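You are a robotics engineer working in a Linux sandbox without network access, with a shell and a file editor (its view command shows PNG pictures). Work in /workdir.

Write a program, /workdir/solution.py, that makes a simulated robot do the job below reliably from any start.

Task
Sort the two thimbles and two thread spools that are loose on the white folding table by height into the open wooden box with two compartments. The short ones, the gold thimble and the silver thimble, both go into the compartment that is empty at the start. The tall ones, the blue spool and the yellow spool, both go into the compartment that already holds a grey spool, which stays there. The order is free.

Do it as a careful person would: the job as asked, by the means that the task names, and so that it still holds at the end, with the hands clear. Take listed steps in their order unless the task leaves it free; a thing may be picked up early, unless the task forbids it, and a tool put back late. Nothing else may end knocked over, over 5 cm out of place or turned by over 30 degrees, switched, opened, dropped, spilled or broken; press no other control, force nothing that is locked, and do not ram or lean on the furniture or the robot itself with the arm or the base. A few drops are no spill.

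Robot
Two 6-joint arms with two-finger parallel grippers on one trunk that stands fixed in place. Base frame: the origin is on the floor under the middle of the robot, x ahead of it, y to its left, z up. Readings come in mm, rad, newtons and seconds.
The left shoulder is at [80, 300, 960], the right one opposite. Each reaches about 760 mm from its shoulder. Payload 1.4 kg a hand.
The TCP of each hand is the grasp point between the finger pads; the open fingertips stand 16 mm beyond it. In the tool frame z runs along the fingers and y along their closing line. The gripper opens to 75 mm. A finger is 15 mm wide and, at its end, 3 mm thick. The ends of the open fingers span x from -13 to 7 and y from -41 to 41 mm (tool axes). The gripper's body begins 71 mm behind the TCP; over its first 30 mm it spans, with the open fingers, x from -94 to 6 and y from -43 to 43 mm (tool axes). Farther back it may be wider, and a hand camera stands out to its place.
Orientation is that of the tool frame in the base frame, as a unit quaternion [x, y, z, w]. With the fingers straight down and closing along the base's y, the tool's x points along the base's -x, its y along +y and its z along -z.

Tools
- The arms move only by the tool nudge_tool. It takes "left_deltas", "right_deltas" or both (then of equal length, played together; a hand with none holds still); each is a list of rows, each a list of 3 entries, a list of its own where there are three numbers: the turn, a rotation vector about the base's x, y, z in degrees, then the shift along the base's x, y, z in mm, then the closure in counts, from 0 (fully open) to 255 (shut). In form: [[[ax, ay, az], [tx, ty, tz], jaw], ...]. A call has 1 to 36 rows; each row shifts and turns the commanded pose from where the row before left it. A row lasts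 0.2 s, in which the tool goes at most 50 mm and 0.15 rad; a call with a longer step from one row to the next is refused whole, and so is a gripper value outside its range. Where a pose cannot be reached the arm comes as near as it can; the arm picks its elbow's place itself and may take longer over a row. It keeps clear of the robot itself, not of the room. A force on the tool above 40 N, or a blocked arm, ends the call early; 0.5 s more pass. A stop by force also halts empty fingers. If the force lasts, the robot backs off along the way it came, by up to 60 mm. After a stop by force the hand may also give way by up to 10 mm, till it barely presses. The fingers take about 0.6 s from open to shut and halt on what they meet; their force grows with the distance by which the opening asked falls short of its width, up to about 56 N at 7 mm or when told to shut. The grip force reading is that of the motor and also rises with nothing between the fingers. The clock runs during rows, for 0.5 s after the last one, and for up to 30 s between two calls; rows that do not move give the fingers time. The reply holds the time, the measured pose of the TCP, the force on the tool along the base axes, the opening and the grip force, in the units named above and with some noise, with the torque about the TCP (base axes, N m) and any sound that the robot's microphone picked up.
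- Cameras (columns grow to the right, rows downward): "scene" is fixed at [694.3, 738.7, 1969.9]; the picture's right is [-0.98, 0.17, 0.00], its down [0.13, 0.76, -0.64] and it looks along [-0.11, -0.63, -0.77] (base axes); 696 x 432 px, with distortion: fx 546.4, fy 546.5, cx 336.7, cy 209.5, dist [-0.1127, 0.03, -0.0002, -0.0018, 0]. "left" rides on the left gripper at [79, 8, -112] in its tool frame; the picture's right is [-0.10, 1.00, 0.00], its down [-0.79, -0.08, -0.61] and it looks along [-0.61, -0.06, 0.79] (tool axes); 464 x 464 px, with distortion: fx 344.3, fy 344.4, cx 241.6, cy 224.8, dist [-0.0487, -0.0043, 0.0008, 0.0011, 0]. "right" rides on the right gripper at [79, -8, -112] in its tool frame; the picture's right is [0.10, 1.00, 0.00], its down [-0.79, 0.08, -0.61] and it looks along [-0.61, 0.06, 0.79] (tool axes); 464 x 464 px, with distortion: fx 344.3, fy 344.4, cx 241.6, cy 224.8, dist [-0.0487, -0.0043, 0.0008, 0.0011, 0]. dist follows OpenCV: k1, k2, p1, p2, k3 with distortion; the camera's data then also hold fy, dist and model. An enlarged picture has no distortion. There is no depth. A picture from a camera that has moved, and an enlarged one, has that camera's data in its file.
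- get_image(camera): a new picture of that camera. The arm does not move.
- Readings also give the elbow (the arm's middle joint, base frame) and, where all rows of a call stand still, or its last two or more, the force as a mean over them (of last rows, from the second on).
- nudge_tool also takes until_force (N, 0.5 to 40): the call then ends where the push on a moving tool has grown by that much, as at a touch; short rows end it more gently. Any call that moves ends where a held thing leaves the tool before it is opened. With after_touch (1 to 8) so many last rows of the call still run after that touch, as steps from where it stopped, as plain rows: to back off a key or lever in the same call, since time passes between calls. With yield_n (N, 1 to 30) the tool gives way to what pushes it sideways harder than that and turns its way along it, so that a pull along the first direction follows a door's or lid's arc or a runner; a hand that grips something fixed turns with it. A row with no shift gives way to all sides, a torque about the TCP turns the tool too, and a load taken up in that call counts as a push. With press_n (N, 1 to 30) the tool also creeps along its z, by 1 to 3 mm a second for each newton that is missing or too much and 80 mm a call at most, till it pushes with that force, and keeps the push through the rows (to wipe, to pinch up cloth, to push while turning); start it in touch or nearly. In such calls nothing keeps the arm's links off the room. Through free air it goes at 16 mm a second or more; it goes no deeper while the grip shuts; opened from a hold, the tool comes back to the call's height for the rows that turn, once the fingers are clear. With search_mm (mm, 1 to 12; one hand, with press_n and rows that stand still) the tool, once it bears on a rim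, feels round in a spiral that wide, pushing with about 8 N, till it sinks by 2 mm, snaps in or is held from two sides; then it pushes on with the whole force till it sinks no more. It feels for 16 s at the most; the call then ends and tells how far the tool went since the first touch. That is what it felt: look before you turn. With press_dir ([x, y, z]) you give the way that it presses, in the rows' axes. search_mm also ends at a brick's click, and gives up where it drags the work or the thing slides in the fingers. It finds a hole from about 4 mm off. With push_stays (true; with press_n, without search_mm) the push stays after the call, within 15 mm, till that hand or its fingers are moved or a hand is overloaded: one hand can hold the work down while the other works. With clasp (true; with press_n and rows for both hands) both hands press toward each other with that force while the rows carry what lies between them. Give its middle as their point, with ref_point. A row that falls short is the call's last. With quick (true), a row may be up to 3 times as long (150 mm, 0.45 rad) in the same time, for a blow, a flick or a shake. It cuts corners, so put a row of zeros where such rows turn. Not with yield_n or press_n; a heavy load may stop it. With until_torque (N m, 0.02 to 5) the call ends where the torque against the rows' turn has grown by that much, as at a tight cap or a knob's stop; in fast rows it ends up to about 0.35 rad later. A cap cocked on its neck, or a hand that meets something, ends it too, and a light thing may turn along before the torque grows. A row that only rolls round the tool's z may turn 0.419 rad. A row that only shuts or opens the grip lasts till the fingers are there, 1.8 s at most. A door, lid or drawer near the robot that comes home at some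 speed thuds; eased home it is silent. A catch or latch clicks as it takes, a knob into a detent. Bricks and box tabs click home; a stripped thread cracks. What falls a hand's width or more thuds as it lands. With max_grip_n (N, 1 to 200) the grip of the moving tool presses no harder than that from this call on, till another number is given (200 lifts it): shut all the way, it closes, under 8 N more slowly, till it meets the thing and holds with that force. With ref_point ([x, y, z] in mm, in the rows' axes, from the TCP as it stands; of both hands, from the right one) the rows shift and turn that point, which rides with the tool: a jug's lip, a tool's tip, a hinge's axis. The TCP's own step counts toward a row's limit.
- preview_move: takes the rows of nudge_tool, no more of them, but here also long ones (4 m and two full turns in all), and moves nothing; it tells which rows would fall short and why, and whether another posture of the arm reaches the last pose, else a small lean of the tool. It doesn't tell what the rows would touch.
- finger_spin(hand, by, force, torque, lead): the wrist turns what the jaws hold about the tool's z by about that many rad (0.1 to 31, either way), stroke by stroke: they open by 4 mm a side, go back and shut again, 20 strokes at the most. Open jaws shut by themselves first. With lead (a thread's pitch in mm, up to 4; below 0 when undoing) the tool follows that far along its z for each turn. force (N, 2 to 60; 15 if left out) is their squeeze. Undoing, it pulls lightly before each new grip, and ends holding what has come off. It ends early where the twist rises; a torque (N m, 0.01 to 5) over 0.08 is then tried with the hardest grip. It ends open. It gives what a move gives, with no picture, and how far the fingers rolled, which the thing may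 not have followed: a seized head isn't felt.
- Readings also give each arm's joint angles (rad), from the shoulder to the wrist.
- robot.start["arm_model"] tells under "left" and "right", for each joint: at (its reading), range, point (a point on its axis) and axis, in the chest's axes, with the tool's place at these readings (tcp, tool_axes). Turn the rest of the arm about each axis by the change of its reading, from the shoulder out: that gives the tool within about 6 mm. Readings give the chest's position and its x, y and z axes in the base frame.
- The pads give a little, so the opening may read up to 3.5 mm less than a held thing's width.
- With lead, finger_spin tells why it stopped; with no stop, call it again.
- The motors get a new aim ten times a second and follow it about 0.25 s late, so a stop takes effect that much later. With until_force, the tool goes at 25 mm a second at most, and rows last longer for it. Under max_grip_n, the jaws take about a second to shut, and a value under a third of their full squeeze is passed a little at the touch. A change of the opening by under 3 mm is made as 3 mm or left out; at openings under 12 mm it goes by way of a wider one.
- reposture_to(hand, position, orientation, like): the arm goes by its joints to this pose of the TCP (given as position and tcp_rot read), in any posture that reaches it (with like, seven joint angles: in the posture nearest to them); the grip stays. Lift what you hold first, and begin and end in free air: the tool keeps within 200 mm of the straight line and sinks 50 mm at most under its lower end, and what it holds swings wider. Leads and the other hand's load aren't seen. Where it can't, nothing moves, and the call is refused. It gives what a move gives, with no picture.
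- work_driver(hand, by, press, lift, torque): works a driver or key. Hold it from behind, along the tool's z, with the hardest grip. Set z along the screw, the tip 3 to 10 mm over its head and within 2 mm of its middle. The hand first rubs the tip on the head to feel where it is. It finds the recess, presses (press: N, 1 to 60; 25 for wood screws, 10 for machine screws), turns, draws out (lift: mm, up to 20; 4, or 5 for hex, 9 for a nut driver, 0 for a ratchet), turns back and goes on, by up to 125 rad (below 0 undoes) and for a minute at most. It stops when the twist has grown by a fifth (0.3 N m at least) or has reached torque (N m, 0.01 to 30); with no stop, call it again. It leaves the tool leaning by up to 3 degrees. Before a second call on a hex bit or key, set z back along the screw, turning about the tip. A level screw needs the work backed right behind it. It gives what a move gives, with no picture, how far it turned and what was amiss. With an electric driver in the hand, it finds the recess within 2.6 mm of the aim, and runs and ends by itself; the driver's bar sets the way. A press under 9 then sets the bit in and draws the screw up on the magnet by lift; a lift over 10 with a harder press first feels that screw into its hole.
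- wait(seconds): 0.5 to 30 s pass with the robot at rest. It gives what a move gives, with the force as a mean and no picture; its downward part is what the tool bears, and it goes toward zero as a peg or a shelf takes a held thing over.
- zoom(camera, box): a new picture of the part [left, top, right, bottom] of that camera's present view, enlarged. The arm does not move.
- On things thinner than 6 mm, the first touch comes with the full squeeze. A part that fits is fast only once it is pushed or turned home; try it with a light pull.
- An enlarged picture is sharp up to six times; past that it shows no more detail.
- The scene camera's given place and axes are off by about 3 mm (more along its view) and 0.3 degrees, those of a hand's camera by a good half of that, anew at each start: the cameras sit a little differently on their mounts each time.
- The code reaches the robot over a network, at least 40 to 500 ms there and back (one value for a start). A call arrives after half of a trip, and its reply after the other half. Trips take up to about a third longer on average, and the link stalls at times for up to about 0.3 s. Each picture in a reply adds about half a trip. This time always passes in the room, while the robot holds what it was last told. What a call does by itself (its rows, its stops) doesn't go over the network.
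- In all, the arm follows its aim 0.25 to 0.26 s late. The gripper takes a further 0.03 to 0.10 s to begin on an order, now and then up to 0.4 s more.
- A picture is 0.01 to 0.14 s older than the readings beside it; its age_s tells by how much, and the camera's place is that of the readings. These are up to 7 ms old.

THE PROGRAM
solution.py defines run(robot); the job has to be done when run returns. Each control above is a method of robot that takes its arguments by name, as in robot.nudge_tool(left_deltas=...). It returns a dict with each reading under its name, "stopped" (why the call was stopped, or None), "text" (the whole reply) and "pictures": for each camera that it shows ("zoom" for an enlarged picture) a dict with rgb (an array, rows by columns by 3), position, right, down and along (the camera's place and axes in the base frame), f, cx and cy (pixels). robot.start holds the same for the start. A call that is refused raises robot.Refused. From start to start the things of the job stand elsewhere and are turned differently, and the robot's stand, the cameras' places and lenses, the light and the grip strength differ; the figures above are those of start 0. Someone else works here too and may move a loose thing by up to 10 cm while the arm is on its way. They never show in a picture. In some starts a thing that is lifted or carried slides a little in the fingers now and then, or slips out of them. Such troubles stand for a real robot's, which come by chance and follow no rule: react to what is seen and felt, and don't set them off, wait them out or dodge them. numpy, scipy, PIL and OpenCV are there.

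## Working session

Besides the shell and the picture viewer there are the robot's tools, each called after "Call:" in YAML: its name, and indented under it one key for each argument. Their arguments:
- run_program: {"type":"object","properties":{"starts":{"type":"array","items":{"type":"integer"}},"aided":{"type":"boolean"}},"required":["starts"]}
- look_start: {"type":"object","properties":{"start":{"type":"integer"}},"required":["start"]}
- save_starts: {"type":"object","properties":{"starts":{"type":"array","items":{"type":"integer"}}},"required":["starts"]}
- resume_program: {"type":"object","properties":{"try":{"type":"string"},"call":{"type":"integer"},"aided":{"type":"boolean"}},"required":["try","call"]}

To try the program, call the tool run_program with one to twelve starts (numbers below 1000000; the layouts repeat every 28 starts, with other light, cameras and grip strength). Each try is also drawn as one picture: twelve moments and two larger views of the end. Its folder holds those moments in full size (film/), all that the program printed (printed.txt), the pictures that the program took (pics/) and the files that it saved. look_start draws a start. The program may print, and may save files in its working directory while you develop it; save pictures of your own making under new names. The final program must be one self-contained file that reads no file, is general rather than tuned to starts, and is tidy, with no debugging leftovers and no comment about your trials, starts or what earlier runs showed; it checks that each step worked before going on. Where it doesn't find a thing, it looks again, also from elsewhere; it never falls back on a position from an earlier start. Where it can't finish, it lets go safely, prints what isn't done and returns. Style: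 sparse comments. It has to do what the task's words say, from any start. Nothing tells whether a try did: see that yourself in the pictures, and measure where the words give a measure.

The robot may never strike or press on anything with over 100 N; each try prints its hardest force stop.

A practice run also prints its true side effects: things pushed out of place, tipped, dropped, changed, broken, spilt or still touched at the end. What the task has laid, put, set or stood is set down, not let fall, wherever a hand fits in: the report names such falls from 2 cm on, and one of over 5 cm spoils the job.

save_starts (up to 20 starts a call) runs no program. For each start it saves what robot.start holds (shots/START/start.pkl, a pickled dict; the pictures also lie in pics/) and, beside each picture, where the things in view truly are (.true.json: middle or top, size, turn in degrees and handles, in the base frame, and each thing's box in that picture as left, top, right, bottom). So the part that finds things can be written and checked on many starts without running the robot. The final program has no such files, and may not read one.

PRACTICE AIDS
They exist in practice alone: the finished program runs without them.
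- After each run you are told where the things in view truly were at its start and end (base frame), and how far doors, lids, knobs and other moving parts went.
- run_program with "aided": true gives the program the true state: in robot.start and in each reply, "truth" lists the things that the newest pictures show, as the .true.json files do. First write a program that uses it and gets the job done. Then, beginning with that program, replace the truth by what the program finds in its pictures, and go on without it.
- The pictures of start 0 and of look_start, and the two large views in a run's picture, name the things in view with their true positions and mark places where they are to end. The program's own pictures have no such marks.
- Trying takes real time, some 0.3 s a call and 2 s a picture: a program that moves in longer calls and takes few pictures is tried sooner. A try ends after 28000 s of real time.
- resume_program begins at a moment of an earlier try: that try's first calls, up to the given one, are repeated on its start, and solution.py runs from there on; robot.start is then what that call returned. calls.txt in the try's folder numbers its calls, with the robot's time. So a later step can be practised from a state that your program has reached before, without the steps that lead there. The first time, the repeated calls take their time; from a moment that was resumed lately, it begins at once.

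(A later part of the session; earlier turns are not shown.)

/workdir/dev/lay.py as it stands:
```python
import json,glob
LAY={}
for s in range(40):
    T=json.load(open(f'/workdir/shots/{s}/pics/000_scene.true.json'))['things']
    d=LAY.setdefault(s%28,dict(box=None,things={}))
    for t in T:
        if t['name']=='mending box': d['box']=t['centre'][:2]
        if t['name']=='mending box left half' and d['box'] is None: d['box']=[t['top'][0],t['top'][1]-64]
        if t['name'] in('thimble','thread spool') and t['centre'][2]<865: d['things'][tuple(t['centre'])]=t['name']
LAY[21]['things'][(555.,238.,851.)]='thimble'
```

View /workdir/m0.png

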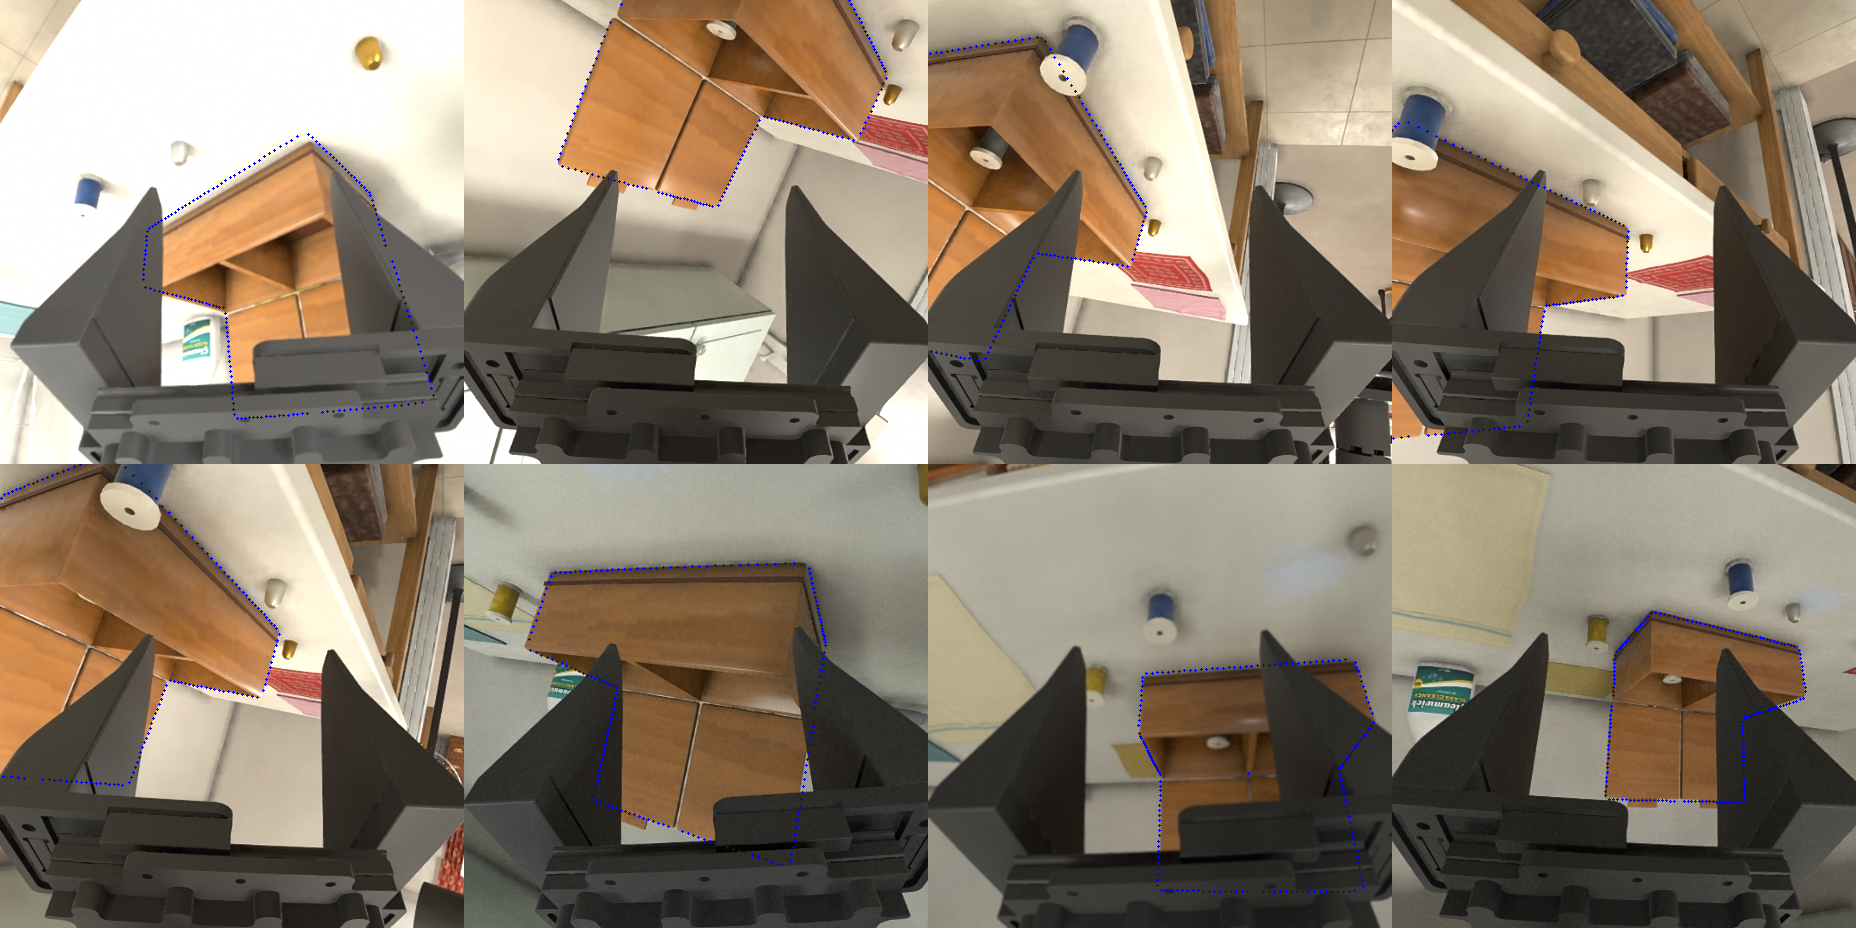

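```bash
cd /workdir/dev; ls; wc -l src/*; cat src/a_geom.py src/b_cam.py src/c_box.py
```

```text
base.py
c1.py
cal.pkl
coll.py
env.py
kin.py
lay.py
lin.pkl
mont.py
o16.pkl
src
t1.py
t10.py
t11.py
t12.py
t13.py
t14.py
t15.py
t16.py
t17.py
t18.py
t2.py
t3.py
t4.py
t5.py
t6.py
t7.py
t8.py
t9.py
view0.py
views1.pkl
vis.py
   92 src/a_geom.py
   41 src/b_cam.py
  112 src/c_box.py
  134 src/d_survey.py
  160 src/e_things.py
  539 total
import copy
import itertools

import cv2
import numpy as np
from scipy.spatial import ConvexHull
from scipy.spatial.transform import Rotation

TABLE = 840.0
SIGN = {'left': 1, 'right': -1}
rad = np.radians
norm = np.linalg.norm


def turn(axis, angle):
    c, s = np.cos(angle), np.sin(angle)
    i, j = (axis + 1) % 3, (axis + 2) % 3
    R = np.zeros(np.shape(angle) + (3, 3))
    R[..., axis, axis], R[..., i, i], R[..., i, j], R[..., j, i], R[..., j, j] = 1, c, -s, s, c
    return R


def rotation(vector):
    return cv2.Rodrigues(np.asarray(vector, float))[0]


def grid(*axes):
    return np.stack(np.meshgrid(*axes, indexing='ij'), -1).reshape(-1, len(axes)).astype(float)


# ---------------------------------------------------------------- arm and hand geometry

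UPPER, FORE, WRIST = 264.0, np.array([-60.0, 0, 245]), 74.0
TOOL = np.array([44, 0, 166.3])
FORE_LENGTH, FORE_ANGLE = norm(FORE), np.arctan2(-FORE[0], FORE[2])
LOW = np.array([-2.4, -1.4, FORE_ANGLE + 0.2, -1.48, -1.4, -1.95])
HIGH = np.array([2.4, 1.95, 2.9, 1.48, 1.4, 1.95])


def foot(side):
    return np.array([60.0, 300 * SIGN[side], 960])


def bearing(side, p):
    d = np.asarray(p)[..., :2] - foot(side)[:2]
    return np.arctan2(d[..., 1], d[..., 0])


def attitude(heading, tilt):
    """Fingers leaning by tilt from straight down toward heading, and closing level."""
    return turn(2, heading) @ turn(1, np.pi - tilt)


def forward(side, q):
    """Tool pose for the joints base, shoulder, elbow, wrist pitch, wrist yaw and roll."""
    R = turn(2, q[..., 0])
    p = foot(side) + 20 * R[..., 0]
    for joint, link in enumerate(((0, 0, UPPER), FORE, (0, 0, WRIST)), 1):
        R = R @ turn(1, q[..., joint])
        p = p + R @ link
    R = R @ turn(0, q[..., 4]) @ turn(2, q[..., 5])
    return p + R @ TOOL, R


def inverse(side, p, R):
    """Joints for a tool pose; NaN where the arm is too short."""
    w = p - R @ TOOL - foot(side)
    base = np.arctan2(w[..., 1], w[..., 0])
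    M = turn(2, -base) @ R
    pitch, yaw = np.arctan2(M[..., 0, 2], M[..., 2, 2]) % (2 * np.pi), -np.arcsin(M[..., 1, 2])
    N = turn(0, -yaw) @ turn(1, -pitch) @ M
    r, h = norm(w[..., :2], axis=-1) - 20 - WRIST * np.sin(pitch), w[..., 2] - WRIST * np.cos(pitch)
    c = (r * r + h * h - UPPER ** 2 - FORE_LENGTH ** 2) / (2 * UPPER * FORE_LENGTH)
    bend = np.arccos(np.where(abs(c) <= 1, c, np.nan))
    shoulder = np.arctan2(r, h) - np.arctan2(FORE_LENGTH * np.sin(bend), UPPER + FORE_LENGTH * np.cos(bend))
    elbow = bend + FORE_ANGLE
    roll = np.arctan2(N[..., 1, 0], N[..., 0, 0])
    return np.stack([base, shoulder, elbow, pitch - shoulder - elbow, yaw, roll], -1)


def read_joints(side, reply):
    j, s = reply[side + '_joint angles'], SIGN[side]
    return np.array([-s * j[0], j[1], j[3], j[4], s * (np.pi / 2 - j[5]), -s * j[6]])


FINGER = np.array([(7, 0, 16), (7, 3, 16), (-8, 0, 16), (-8, 3, 16), (7, 0, -57), (7, 21, -57), (7, 21, -45),
                   (-50, 0, -30), (-94, 0, -57), (-94, 20, -57)], float)
RAIL = grid((-94, 7), (-44, 44), (-85, -57))


def fingers(width, points=FINGER):
    return [(points + (0, width / 2, 0)) * (1, s, 1) for s in (-1, 1)]


# ---------------------------------------------------------------- pictures

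def sample(image, u):
    """The image at the pixels u, of any shape (..., 2)."""
    flat = np.asarray(u, np.float32).reshape(-1, 2)
    grid = np.resize(flat, (len(flat) // 1024 + 1, 1024, 2))
    got = cv2.remap(image, grid, None, cv2.INTER_LINEAR, borderMode=cv2.BORDER_REPLICATE)
    return got.reshape(-1, *image.shape[2:])[:len(flat)].reshape(*np.shape(u)[:-1], *image.shape[2:])


class Camera:
    def __init__(self, picture):
        self.p = np.array(picture['position'], float)
        u, _, v = np.linalg.svd(np.stack([picture['right'], picture['down'], picture['along']], 1))
        self.R = u @ v
        self.f = np.array([picture['f'], picture.get('fy', picture['f'])])
        self.c = np.array([picture['cx'], picture['cy']])
        self.k = np.array(picture.get('dist', np.zeros(5)), float)

    def moved(self, p, R):
        other = copy.copy(self)
        other.p, other.R = p, R
        return other

    def depth(self, P):
        return (P - self.p) @ self.R[:, 2]

    def pixel(self, P):
        d = (np.asarray(P, float) - self.p) @ self.R
        x, y = np.moveaxis(d[..., :2] / np.maximum(d[..., 2:], 1), -1, 0)
        r2 = np.minimum(x * x + y * y, 1.5)
        k1, k2, p1, p2 = self.k[:4]
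        gain = 1 + k1 * r2 + k2 * r2 * r2 + 2 * p1 * np.clip(y, -1, 1) + 2 * p2 * np.clip(x, -1, 1)
        return self.c + self.f * np.stack([x * gain + p2 * r2, y * gain + p1 * r2], -1)

    def ray(self, u):
        K = np.array([[self.f[0], 0, self.c[0]], [0, self.f[1], self.c[1]], [0, 0, 1]])
        n = cv2.undistortPoints(np.reshape(u, (-1, 1, 2)).astype(float), K, self.k).reshape(np.shape(u))
        return np.concatenate([n, np.ones_like(n[..., :1])], -1) @ self.R.T


# ---------------------------------------------------------------- the box

HALF_X, HALF_Y, RIM, WALL, DIVIDER, FLOOR = 75.0, 130.0, 85.0, 8.0, 3.75, 6.0
ROUND = 2.5
LID_LEAN = turn(1, rad(4))
BOX_SOLIDS = [(np.array([0, 0, RIM / 2]), np.eye(3), np.array([HALF_X, HALF_Y, RIM / 2]))] + [
    (np.array([84.4, 66 * s, 162]), LID_LEAN, np.array([4.0, 64, 75])) for s in (-1, 1)]


def from_box(box, P):
    return P @ turn(2, box[2]).T + (box[0], box[1], TABLE)


def into_box(box, P):
    return (P - (box[0], box[1], TABLE)) @ turn(2, box[2])


def compartment(P):
    """1 or -1 for points of the box frame over the left or right compartment, else 0."""
    x, y = abs(P[..., 0]), abs(P[..., 1])
    return np.sign(P[..., 1]) * ((x < HALF_X - WALL) & (y > DIVIDER) & (y < HALF_Y - WALL))


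def behind_solid(eye, P, solid, reach=np.inf):
    """Whether the rays from eye through P meet the solid, within reach times their length."""
    centre, axes, half = solid
    e, d = (eye - centre) @ axes, (P - eye) @ axes
    d = np.where(abs(d) < 1e-9, 1e-9, d)
    a, b = (-half - e) / d, (half - e) / d
    enter, leave = np.minimum(a, b).max(-1), np.maximum(a, b).min(-1)
    return (enter < leave) & (leave > 0) & (enter < reach)


def in_sight(box, eye, P):
    """Whether the box leaves the points P in view from eye."""
    eye, P = into_box(box, eye), into_box(box, P)
    at_rim = eye + (P - eye) * ((RIM - eye[2]) / np.minimum(P[..., 2:] - eye[2], -1e-6))
    through_top = (eye[2] > RIM) & (compartment(P) != 0) & (compartment(at_rim) == compartment(P))
    body, *lids = (behind_solid(eye, P, solid, 1) for solid in BOX_SOLIDS)
    return (through_top | ~body) & ~np.any(lids, 0)


def box_outline(eye):
    """Points on the box's silhouette with their outward normals and tangents, in the box frame."""
    rows = []
    for k, (centre, axes, half) in enumerate(BOX_SOLIDS):
        e = (eye - centre) @ axes
        for along, sa, sb in itertools.product(range(3), (-1, 1), (-1, 1)):
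            a, b = (along + 1) % 3, (along + 2) % 3
            if half[along] < 10 or (sa * e[a] > half[a]) == (sb * e[b] > half[b]):
                continue
            corner = sa * axes[:, a] + sb * axes[:, b]
            steps = np.arange(5 - half[along], half[along] - 4, 7)
            P = centre + sa * half[a] * axes[:, a] + sb * half[b] * axes[:, b] + steps[:, None] * axes[:, along]
            N = np.cross(axes[:, along], P - eye)
            N *= np.sign(N @ corner)[:, None] / norm(N, axis=1, keepdims=True)
            P = P + ROUND * (N - corner)
            free = np.ones(len(P), bool)
            for other in BOX_SOLIDS[:k] + BOX_SOLIDS[k + 1:]:
                for gap in (1, 5, 10):
                    free &= ~behind_solid(eye, P + gap * N, other)
            rows.append(np.stack([P, N, np.broadcast_to(axes[:, along], P.shape)])[:, free])
    return np.concatenate(rows, 1)


def woodiness(colour):
    """0 for the table and anything grey, 1 for wood; colour is relative to the table's."""
    return np.clip((np.log((colour[..., 0] + 0.04) / (colour[..., 2] + 0.04)) - 0.12) / 0.36, 0, 1)


def box_edges(view, camera, box, reach):
    """Where the picture shows the box's outline, within reach pixels of where it should be."""
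    P, N, T = box_outline(into_box(box, camera.p))
    u = camera.pixel(from_box(box, P))
    t = camera.pixel(from_box(box, P + T)) - u
    t /= norm(t, axis=1, keepdims=True) + 1e-9
    n = t[:, ::-1] * (-1, 1)
    n *= np.sign(np.sum(n * (camera.pixel(from_box(box, P + N)) - u), 1))[:, None]
    seen = (camera.depth(from_box(box, P)) > 30) & (sample(view.hidden, u) == 0)
    P, u, t, n = P[seen], u[seen], t[seen], n[seen]
    steps = np.arange(-reach - 3, reach + 3.1, 0.5)
    line = u[:, None] + steps[:, None] * n[:, None]
    profile = sum(sample(view.colour, line + j * t[:, None]) for j in range(-2, 3)) / 5
    wood = woodiness(profile)
    step = (wood[:, :-12] + wood[:, 2:-10] - wood[:, 10:-2] - wood[:, 12:]) / 2
    slope = norm(profile[:, 4:-8] - profile[:, 8:-4], axis=2) / (profile[:, 6:-6].mean(2) + 0.5)
    score = np.clip(step - 0.3, 0, 0.3) * slope * (sample(view.hidden, line[:, 6:-6]) == 0)
    best = np.clip(score.argmax(1), 1, score.shape[1] - 2)
    a, b, c = (score[np.arange(len(u)), best + j] for j in (-1, 0, 1))
    offset = steps[6:-6][best] + 0.25 * (a - c) / np.minimum(a - 2 * b + c, -1e-6)
    found = (b > 0.01) & (b >= np.maximum(a, c))
    return P[found], (u + offset[:, None] * n)[found], n[found], len(P)


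def search_box(view, camera):
    """The pose on the table at which the box's outline best encloses the wood in the picture."""
    red, green, blue = np.moveaxis(np.log(view.colour + 0.04), -1, 0)
    hue = (red - green) / np.maximum(red - blue, 0.1)
    wood = cv2.GaussianBlur(woodiness(view.colour) * ((hue > 0.15) & (hue < 0.7)), (0, 0), 1.5)
    places = grid(np.arange(520, 960, 12), np.arange(-330, 430, 12), [0])[:, None]
    best, middle = (-1, None), (720, 50)
    for yaw in (0, *rad(np.arange(-30, 31, 6))):
        box = (*middle, yaw)
        P, N, _ = box_outline(into_box(box, camera.p))[:, ::2]
        inner, outer = (from_box((0, 0, yaw), P + gap * N) + places for gap in (-9, 9))
        score = (sample(wood, camera.pixel(inner)) - sample(wood, camera.pixel(outer))).mean(1)
        if score.max() > best[0]:
            middle = places[score.argmax(), 0, :2]
            best = (score.max(), np.array([*middle, yaw]))
    return best
```

```bash
cd /workdir/dev; cat src/d_survey.py src/e_things.py; cat env.py; cat c1.py; cat coll.py
```

```text
# ---------------------------------------------------------------- calibration

SCENE, BOX, ARM = slice(0, 6), slice(6, 9), {'left': slice(9, 24), 'right': slice(24, 39)}
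LEAN = turn(1, rad(-1.15))


def droop(q):
    """How far the links sag past their motors."""
    none = np.zeros(q.shape[:-1])
    return rad(np.stack([none, 0.33 + 0.33 * np.sin(q[..., 1]), none + 0.46,
                         0.67 * np.sin(q[..., 1:4].sum(-1)), -0.64 * q[..., 4], none], -1))


class View:
    """A picture, its colours relative to the table's, and its camera as the readings give it."""

    def __init__(self, picture, arm=None):
        self.camera = Camera(picture)
        self.side = arm.side if arm else None
        rgb = picture['rgb'].astype(np.float32)
        self.hidden = np.zeros(rgb.shape[:2], np.uint8)
        if arm:
            self.q = arm.q
            p, R = forward(arm.side, arm.motors)
            self.mount = R.T @ (self.camera.p - p), R.T @ self.camera.R
            for part in (RAIL * (1, 1.5, 1), *fingers(arm.width)):
                corners = np.int32(self.camera.pixel(p + part @ R.T))
                cv2.fillConvexPoly(self.hidden, cv2.convexHull(corners), 1)
            self.hidden = cv2.dilate(self.hidden, np.ones((9, 9), np.uint8))
        self.hidden = np.pad(self.hidden[3:-3, 3:-3], 3, constant_values=1)
        top = grid(np.arange(530, 950, 8), np.arange(-300, 420, 8), [TABLE])
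        u = self.camera.pixel(top[self.camera.depth(top) > 20])
        u = u[sample(self.hidden, u) == 0]
        colours = sample(rgb, u) if len(u) > 60 else rgb[self.hidden == 0]
        self.colour = rgb / np.median(colours[colours[:, 2] >= np.percentile(colours[:, 2], 70)], 0)


class Survey:
    """Running estimate of the box's pose and of the errors of the scene camera, the arms and their cameras."""

    def __init__(self, start):
        self.home = {side: read_joints(side, start) for side in SIGN}
        arm = [*rad([0.3, 0.3, 0.3, 3.2, 1, 2.6]), 1.5, 1.5, 1.5, 1.6, 1.2, 1.6, *rad([0.17] * 3)]
        self.mean = np.zeros(39)
        self.cov = np.diag(np.square([4, 4, 4, *rad([0.3] * 3), 1, 1, 1] + 2 * arm))
        self.random = np.random.default_rng(0)

    @property
    def box(self):
        return self.mean[BOX].copy()

    def expect_box(self, pose, mm, angle):
        self.mean[BOX] = pose
        self.cov[BOX], self.cov[:, BOX] = 0, 0
        self.cov[BOX, BOX] = np.diag(np.square([mm, mm, angle]))

    def origin(self, side, error):
        """The readings are right about the tool's place in the posture that the arm starts in."""
        home = self.home[side]
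        read, true = forward(side, np.array([home, home + error[:6] + droop(home)]))[0]
        return read + error[6:9] - LEAN @ true

    def tool(self, side, q, state=None):
        error = (self.mean if state is None else state)[ARM[side]]
        p, R = forward(side, q + error[:6] + droop(q))
        return self.origin(side, error) + p @ LEAN.T, LEAN @ R

    def joints(self, side, p, R):
        """Joint readings at which the tool truly has this pose; NaN where it can't."""
        error = self.mean[ARM[side]]
        q = inverse(side, (p - self.origin(side, error)) @ LEAN, LEAN.T @ R) - error[:6]
        q = q - droop(q)
        return np.where(((q > LOW) & (q < HIGH)).all(-1, keepdims=True), q, np.nan)

    def camera(self, view, state=None):
        state = self.mean if state is None else state
        if view.side is None:
            return view.camera.moved(view.camera.p + state[SCENE][:3], rotation(state[SCENE][3:]) @ view.camera.R)
        p, R = self.tool(view.side, view.q, state)
        error = state[ARM[view.side]]
        return view.camera.moved(p + R @ (view.mount[0] + error[9:12]), R @ rotation(error[12:]) @ view.mount[1])

    def update(self, view):
        """Fits the box's outline in the view and, if it fits, takes over what that tells."""
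        root = np.linalg.cholesky(self.cov)
        jitter = np.array([0.7] * 3 + [rad(0.09)] * 3) * (1 if view.side else 0.2)

        def scene(z):
            state = self.mean + root @ z[6:]
            camera, e = self.camera(view, state), jitter * z[:6]
            return camera.moved(camera.p + e[:3], rotation(e[3:]) @ camera.R), state[BOX]

        def pixels(z, P):
            camera, box = scene(z)
            return camera.pixel(from_box(box, P))

        def slopes(z, P):
            u = pixels(z, P)
            return u, np.stack([pixels(z + 0.01 * d, P) - u for d in np.eye(len(z))], -1) / 0.01

        z = np.zeros(6 + len(self.mean))
        camera, box = scene(z)
        P, N, _ = box_outline(into_box(box, camera.p))
        seen = (camera.depth(from_box(box, P)) > 30) & (sample(view.hidden, pixels(z, P)) == 0)
        if seen.sum() < 30:
            return False
        P, N = P[seen][::2], N[seen][::2]
        u, J = slopes(z, P)
        spread = np.sqrt(np.mean(J ** 2) * len(z))
        if spread > 4:
            guesses = 1.3 * self.random.standard_normal((6000, len(z)))
            u = u + np.einsum('pij,gj->gpi', J, guesses)
            out = pixels(z, P + 7 * N) - pixels(z, P)
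            wood = cv2.GaussianBlur(woodiness(view.colour), (0, 0), 3)
            clear = sum(sample(view.hidden, u + s * out) for s in (-1, 1)) == 0
            z = guesses[((sample(wood, u - out) - sample(wood, u + out)) * clear).sum(1).argmax()]
        for reach in (20, 12, 6, 3) if spread > 4 else (10, 5, 3):
            P, U, n, expected = box_edges(view, *scene(z), reach)
            if len(P) < 25:
                return False
            for _ in range(3):
                u, J = slopes(z, P)
                miss, J = np.sum((u - U) * n, 1) - 0.3, np.einsum('pi,pij->pj', n, J)
                weight = 1 / (1 + (4 * miss / reach) ** 2)
                information = J.T * weight @ J + np.eye(len(z))
                z = np.linalg.solve(information, J.T * weight @ (J @ z - miss))
        self.last = (np.sum(abs(miss) < 1), expected, z @ z, spread, scene(z), U)
        if np.sum(abs(miss) < 1) < max(25, 0.45 * expected) or z @ z > 45:
            return False
        self.mean = self.mean + root @ z[6:]
        self.cov = root @ np.linalg.inv(information)[6:, 6:] @ root.T
        return True


# ---------------------------------------------------------------- thimbles and spools

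# Convex parts as (height, radius) rings; the first one bears the colour.
THIMBLE = [[(0, 9.3), (18, 7.1), (22, 4)]]
SPOOL = [[(4, 12), (40, 12)], [(0, 15), (4, 15)], [(40, 15), (44, 15)]]
SHAPES = {'blue spool': SPOOL, 'yellow spool': SPOOL, 'gold thimble': THIMBLE, 'silver thimble': THIMBLE,
          'grey spool': SPOOL}
UP = np.array([0.0, 0, 1])


class Thing:
    """A thimble or spool; it stands where heading is None, else it lies with its top that way."""

    def __init__(self, name, place, heading=None, score=0.0):
        self.name, self.place, self.heading, self.score = name, np.array(place, float), heading, score
        self.shape = SHAPES[name]
        self.length, self.radius = np.concatenate(self.shape).max(0)

    @property
    def height(self):
        return self.length if self.heading is None else 2 * self.radius - 2 * (self.shape is THIMBLE)

    @property
    def centre(self):
        return self.place + UP * self.height / 2

    @property
    def axis(self):
        return UP if self.heading is None else turn(2, self.heading) @ turn(1, 0.12 * (self.shape is THIMBLE))[:, 0]

    def contour(self, eye):
        """Edge points, their normals and points on the coloured part, as offsets from the centre."""
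        sight = self.centre - eye
        distance = norm(sight)
        plane = np.linalg.svd(sight[None])[2][1:]
        across = np.linalg.svd(self.axis[None])[2][1:]
        ring = turn(2, np.linspace(0, 2 * np.pi, 24, endpoint=False))[:, :2, 0] @ across
        level = self.length / 2 - sight @ self.axis
        edges, nearer = [], []

        def cover(points, hull):
            return np.min(np.sum((hull[0] - points[:, None]) * hull[1], -1), -1)

        for part in sorted(self.shape, key=lambda part: max(part[0][0] - level, level - part[-1][0])):
            X = sight + np.concatenate([r * ring + (z - self.length / 2) * self.axis for z, r in part])
            flat = X @ plane.T * (distance ** 2 / (X @ sight))[:, None]
            corners = cv2.convexHull(flat.astype(np.float32))[:, 0].astype(float)
            sides = np.roll(corners, -1, 0) - corners
            lengths = norm(sides, axis=1)
            hull = corners, sides[:, ::-1] * (1, -1) / lengths[:, None]
            run = np.arange(0, lengths.sum(), self.radius / 6)
            k = np.searchsorted(np.cumsum(lengths), run, 'right')
            points = corners[k] + sides[k] * (1 - (np.cumsum(lengths)[k] - run) / lengths[k])[:, None]
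            free = np.all([cover(points, other) < -0.2 for other in nearer] + [run >= 0], 0)
            edges.append(np.stack([points, hull[1][k]])[:, free])
            if part is self.shape[0]:
                body = grid(*2 * [np.linspace(-1, 1, 13) * self.length / 2])
                body = body[np.all([cover(body, other) < -1.5 for other in nearer] + [cover(body, hull) > 1.5], 0)]
            nearer.append(hull)
        return (*np.concatenate(edges, 1) @ plane, body @ plane)


def coloured(name, colour):
    red, green, blue = np.moveaxis(np.log(colour + 0.04), -1, 0)
    if name.startswith('blue'):
        return blue - red > 0.25
    if name.startswith(('yellow', 'gold')):
        return (red - blue > 0.3) & (red - green < 0.33 * (red - blue))
    return (abs(red - blue - 0.05) < 0.3) & (green > -1.2)


def edge_directions(colour):
    """Per pixel, twice the angle of sharp edges as a vector, which is short where there is none."""
    fine = cv2.GaussianBlur(np.log(colour + 0.15), (0, 0), 1.0)
    fine -= 0.8 * cv2.GaussianBlur(fine, (0, 0), 3)
    gx, gy = (cv2.Sobel(fine, -1, *d, scale=1 / 8) for d in ((1, 0), (0, 1)))
    xx, yy, xy = (cv2.GaussianBlur((a * b).mean(2), (0, 0), 0.7) for a, b in ((gx, gx), (gy, gy), (gx, gy)))
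    floor = 3 * np.median(xx + yy) + 0.003 ** 2
    return np.dstack([xx - yy, 2 * xy]) / (xx + yy + floor)[..., None]


class Finder:
    """Finds things in one view by their contours and colours."""

    def __init__(self, view, camera, box):
        self.view, self.camera, self.box = view, camera, box
        self.directions = edge_directions(view.colour)

    def visible(self, P):
        return in_sight(self.box, self.camera.p, P) & (self.camera.depth(P) > 40) & (
            sample(self.view.hidden, self.camera.pixel(P)) == 0)

    def scores(self, thing, places):
        """How well the picture shows the thing's contour and colour at each of these neighbouring places."""
        P, N, body = thing.contour(self.camera.p)
        centres = (places + UP * thing.height / 2)[:, None]
        n = self.camera.pixel(thing.centre + P + N) - self.camera.pixel(thing.centre + P)
        angle = 2 * np.arctan2(n[:, 1], n[:, 0])
        seen, inside = self.visible(thing.centre + P), self.visible(thing.centre + body)
        if seen.mean() < 0.4:
            return np.zeros(len(places))
        along = sample(self.directions, self.camera.pixel(centres + P[seen]))
        score = np.sum(along * np.c_[np.cos(angle), np.sin(angle)][seen], (1, 2)) / np.sqrt(seen.sum() * len(P))
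        if inside.sum() < 4:
            return score * 0.6
        share = coloured(thing.name, sample(self.view.colour, self.camera.pixel(centres + body[inside]))).mean(1)
        return score * np.clip(share / 0.6, 0, 1)

    def refine(self, thing):
        thing = Thing(thing.name, thing.place, thing.heading)
        ground = thing.place[2]
        for reach in (3.0, 2.0, 1.2, 1.2):
            P, N, _ = thing.contour(self.camera.p)
            seen = self.visible(thing.centre + P)
            if seen.sum() < 10:
                return thing
            P, N, sight = P[seen], N[seen], thing.centre - self.camera.p
            steps = np.linspace(-reach, reach, 25)
            tangent = np.cross(N, sight) / norm(sight)
            line = thing.centre + P[:, None] + steps[:, None] * N[:, None]
            gap = N[:, None] * norm(sight) / self.camera.f[0]
            a, b = (sum(sample(self.view.colour, self.camera.pixel(line + s * gap + j * tangent[:, None]))
                        for j in (-0.7, 0, 0.7)) / 3 for s in (-1, 1))
            slope = norm(a - b, axis=2) / (a + b + 0.3).mean(2)
            best = slope.argmax(1)
            miss = steps[best]
            weight = np.minimum(slope.max(1) / 0.04, 1) * (abs(miss) < reach) / (1 + (2.5 * miss / reach) ** 2) / 0.7 ** 2
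            J = np.c_[N - np.outer(np.sum(N * P, 1), sight / (sight @ sight)), np.sum(N * np.cross(UP, P), 1)]
            prior = np.diag(1 / np.square([20, 20, 1.5, 1e-4 if thing.heading is None else 0.3]))
            step = np.linalg.solve(J.T * weight @ J + prior, J.T * weight @ miss + prior[2] * (ground - thing.place[2]))
            thing.place += step[:3]
            if thing.heading is not None:
                thing.heading += step[3]
        thing.score = self.scores(thing, thing.place[None])[0]
        return thing

    def find(self, name, allowed, ground=TABLE, lying=False):
        """The best matches, at places for which allowed is true."""
        headings = np.arange(0, np.pi * (1 + (SHAPES[name] is THIMBLE)), np.pi / 8) if lying else [None]
        model = Thing(name, (0, 0, ground), headings[0])
        worth = cv2.blur(norm(self.directions, axis=2), (25, 25)) > 0.2
        worth &= cv2.dilate(np.uint8(coloured(name, self.view.colour)), np.ones((21, 21))) > 0
        u = 2.0 * np.argwhere(worth[::2, ::2])[:, ::-1]
        if len(u) == 0:
            return []
        rays = self.camera.ray(u)
        places = self.camera.p + rays * (model.centre[2] - self.camera.p[2]) / np.minimum(rays[:, 2:], -1e-3)
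        keep = allowed(places) & (self.camera.depth(places) < self.camera.f[0] / 0.6)
        keep[keep] = self.visible(places[keep] + UP * model.height / 4)
        places[:, 2] = ground
        cells = np.unique(np.c_[u // 36, np.log(norm(places - self.camera.p, axis=1)) // 0.2][keep], axis=0, return_inverse=True)[1].ravel()
        places, rough = places[keep], []
        for cell, heading in itertools.product(np.unique(cells), headings):
            here = places[cells == cell]
            scores = self.scores(Thing(name, here.mean(0), heading), here)
            rough.append(Thing(name, here[scores.argmax()], heading, scores.max()))
        rough = sorted((thing for thing in rough if thing.score > 0.2), key=lambda thing: -thing.score)
        return sorted(map(self.refine, rough[:6]), key=lambda thing: -thing.score)
import pickle,sys,time,glob,os,types
from scipy.optimize import least_squares
exec(''.join(open(f).read() for f in sorted(glob.glob('/workdir/dev/src/*.py'))))
from lay import LAY
np.set_printoptions(precision=2,suppress=True,linewidth=200)
def pose_of(r,side): return np.array(r[side+'_position']),Rotation.from_quat(r[side+'_tcp_rot']).as_matrix()
def tile(ims,nc,out):
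    h=max(i.shape[0] for i in ims);w=max(i.shape[1] for i in ims)
    ims=[np.pad(i,((0,h-i.shape[0]),(0,w-i.shape[1]),(0,0))) for i in ims]
    while len(ims)%nc: ims.append(ims[0]*0)
    cv2.imwrite(out,np.vstack([np.hstack(ims[i:i+nc]) for i in range(0,len(ims),nc)])[...,::-1])
MNT={'left':(np.array([78.03,8.05,-112.86]),np.array([[-0.0977,-0.7871,-0.609],[0.9952,-0.077,-0.0601],[0.0004,-0.612,0.7909]])),'right':(np.array([79.03,-7.43,-113.45]),np.array([[0.0977,-0.7872,-0.6089],[0.9952,0.0774,0.0595],[0.0003,-0.6118,0.791]]))}
def tool_of(pic,side):
    c=Camera(pic);R=c.R@MNT[side][1].T;u,_,v=np.linalg.svd(R);R=u@v
    return c.p-R@MNT[side][0],R
def cam_of(d):
    c=Camera.__new__(Camera);c.__dict__.update(d['cam']);return c
def named(s):
    T=LAY[s%28]['things'];th=sorted([p for p,n in T.items() if n=='thimble'],key=lambda p:p[1]);sp=sorted([p for p,n in T.items() if n!='thimble'],key=lambda p:p[1])
    return dict(silver=th[0],gold=th[-1],yellow=sp[0],blue=sp[-1])
def crop(rgb,c,t,text,size=150,mm=40):
    u=c.pixel(t.centre);k=c.f[0]/c.depth(t.centre);sc=mm*k/(size/2)
    M=np.array([[sc,0,0],[0,sc,0.]]);M[:,2]=u-sc*size/2
    im=cv2.warpAffine(rgb,M,(size,size),flags=cv2.WARP_INVERSE_MAP|cv2.INTER_CUBIC)
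    for p in (c.pixel(t.centre+t.contour(c.p)[0])-M[:,2])/sc: cv2.circle(im,tuple(np.int32(np.round(p))),0,(255,0,0),-1)
    cv2.putText(im,text,(2,12),0,.4,(255,0,255));return im
FULL=dict(silver='silver thimble',gold='gold thimble',blue='blue spool',yellow='yellow spool')
import pickle
LOG=[]
def qread(r,side):
    j=np.array(r[side+'_joint angles']);sg=SIGN[side]
    return np.array([-sg*j[0],j[1],j[3],j[4],sg*(np.pi/2-j[5]),-sg*j[6]])
class A:
    def __init__(s,robot,side):
        s.r=robot;s.side=side;r=robot.start
        s.p,s.R=np.array(r[side+'_position']),Rotation.from_quat(r[side+'_tcp_rot']).as_matrix();s.q=qread(r,side)
    def go(s,q,jaw=0):
        n=1
        while True:
            ps=[(s.p,s.R)]+[forward(s.side,s.q+(q-s.q)*i/n) for i in range(1,n+1)]
            rows=[[list(np.degrees(Rotation.from_matrix(B@A_.T).as_rotvec())),list(b-a),jaw] for (a,A_),(b,B) in zip(ps,ps[1:])]
            if max(norm(r[1]) for r in rows)<35 and max(norm(r[0]) for r in rows)<6: break
            n+=1
        for i in range(0,n,34):
            r=s.r.nudge_tool(**{s.side+'_deltas':rows[i:i+34]})
            if r['stopped'] or 'reach' in r['text']: print('!!',r['stopped'],r['text'][:300])
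        s.prev=s.q;s.q=q;s.p,s.R=ps[-1]
        return r
def run(robot):
    rng=np.random.default_rng(int(abs(robot.start['left_position'][0]*10)))
    arms={k:A(robot,k) for k in SIGN}
    park={k:inverse(k,np.array([250,330*SIGN[k],930.]),attitude(0,0)) for k in SIGN}
    for k in SIGN: arms[k].go(park[k])
    r=robot.get_image(camera='scene');LOG.append(('scene',r));T=r['truth']
    T=T['things'] if isinstance(T,dict) else T
    T0=robot.start['truth'];T=T+(T0['things'] if isinstance(T0,dict) else T0)
    v=View(r['pictures']['scene']);box=fit_box(v,search_box(v,v.camera)[1])[0][:2]
    things=[t['centre'] for t in T if t['name'] in('thimble','thread spool')]
    c=r['pictures']['scene']
    def pr(P):
        d=np.array(P,float)-c['position'];z=d@c['along'];return np.array([c['cx']+c['f']*(d@c['right'])/z,c['cy']+c['f']*(d@c['down'])/z]),c['f']/z
    for P in [[box[0],box[1],920],[580,230,850],[560,40,850],[600,-150,850]]:
        u,k=pr(P);h=k*(190 if P[2]>900 else 130)
        b=[max(0,int(u[0]-1.6*h)),max(0,int(u[1]-h)),min(695,int(u[0]+1.6*h)),min(431,int(u[1]+h))]
        try: LOG.append(('zoom',robot.zoom(camera='scene',box=b)))
        except robot.Refused as e: print('refused',b,e)
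    for side,arm in arms.items():
        sg=SIGN[side]
        home=inverse(side,np.array([370,260*sg,1030.]),attitude(0,rad(10)))
        arm.go(home)
        for k in range(15):
            for attempt in range(4000):
                rr=rng.uniform(330,480) if k<4 else rng.uniform(450,720)
                a=bearing(side,box)+rng.uniform(-.35,.35)
                p=foot(side)+[rr*np.cos(a),rr*np.sin(a),0];p[2]=rng.uniform(980,1100) if k<4 else rng.uniform(890,1030)
                R=attitude(a+rng.uniform(-.4,.4),rng.uniform(0,1.2),rng.uniform(-.4,.4)*(3 if k%5==3 else 1))
                q=inverse(side,p,R)
                if q is None or clear(side,q,box,things)<42: continue
                eye=p+R@[79,8*sg,-112];C=R@np.array([[0,1,0],[-.79,0,-.61],[-.61,0,.79]]).T
                K=np.array([[box[0]+x,box[1]+y,z] for x,y,z in[(-75,-130,840),(-75,130,840),(-75,0,840),(-75,-130,925),(-75,130,925),(75,-130,925),(75,130,925),(90,-130,1077),(90,130,1077)]])
                d=(K-eye)@C;u=d[:,:2]/d[:,2:]*344
                vis=(d[:,2]>20)&(abs(u[:,0])<220)&(u[:,1]>-220)&((u[:,1]<-20)|((abs(u[:,0])<75)&(u[:,1]<130)))
                if vis.sum()<(5 if attempt<1500 else 3): continue
                if min(clear(side,arm.q+(q-arm.q)*t,box,things) for t in np.linspace(0,1,8))<38: continue
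                break
            else:
                print('none',k);continue
            arm.go(q)
            r=robot.get_image(camera=side);r['cmd']=q;r['prev']=arm.prev;LOG.append((side,r))
        for _ in range(50):
            if min(clear(side,arm.q+(home-arm.q)*t,box,things) for t in np.linspace(0,1,8))>30: break
            arm.go(arm.q-np.array([0,.05,0,0,0,0]))
        arm.go(home);arm.go(park[side])
    pickle.dump(LOG,open('log.pkl','wb'))
def skin(corners, step=7):
    from scipy.spatial import ConvexHull
    corners = np.array(corners, float)
    pts = []
    for a, b, c in corners[ConvexHull(corners).simplices]:
        n = int(max(norm(a - b), norm(b - c), norm(a - c)) / step) + 1
        pts += [a + (b - a) * i / n + (c - a) * j / n for i in range(n + 1) for j in range(n + 1 - i)]
    pts = np.array(pts)
    return pts[np.unique(np.round(pts / step), axis=0, return_index=True)[1]]
def blk(lo, hi): return list(itertools.product(*zip(lo, hi)))
FING = skin([(7,0,16),(7,3,16),(-8,0,16),(-8,3,16),(7,0,-57),(7,20,-57),(-94,0,-57),(-94,20,-57)],10)
BODY = np.vstack([skin(blk((-94,-55,-85),(7,55,-57)),14), skin(blk((-75,-30,-170),(-14,30,-85)),14),skin(blk((-15,-15,-130),(75,15,-100)),10),skin(blk((70,-25,-142),(106,25,-106)),10)])
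def hand(w): return np.vstack([FING+[0,w/2,0],(FING+[0,w/2,0])*[1,-1,1],BODY])
def sdbox(P,c,h):
    d=abs(P-c)-h
    return norm(np.maximum(d,0),axis=-1)+np.minimum(d.max(-1),0)
def clear(side,q,box,things):
    p,R=forward(side,q);P=p+HAND@R.T
    d=min(sdbox(P,[900,0,TABLE-200],[440,2000,200]).min(),sdbox(P,[*box,TABLE+42],[75,130,43]).min(),sdbox(P,[box[0]+85,box[1],TABLE+162],[12,130,85]).min())
    for t in things: d=min(d,sdbox(P,t,[15,15,22]).min())
    return d
HAND=hand(75)
```

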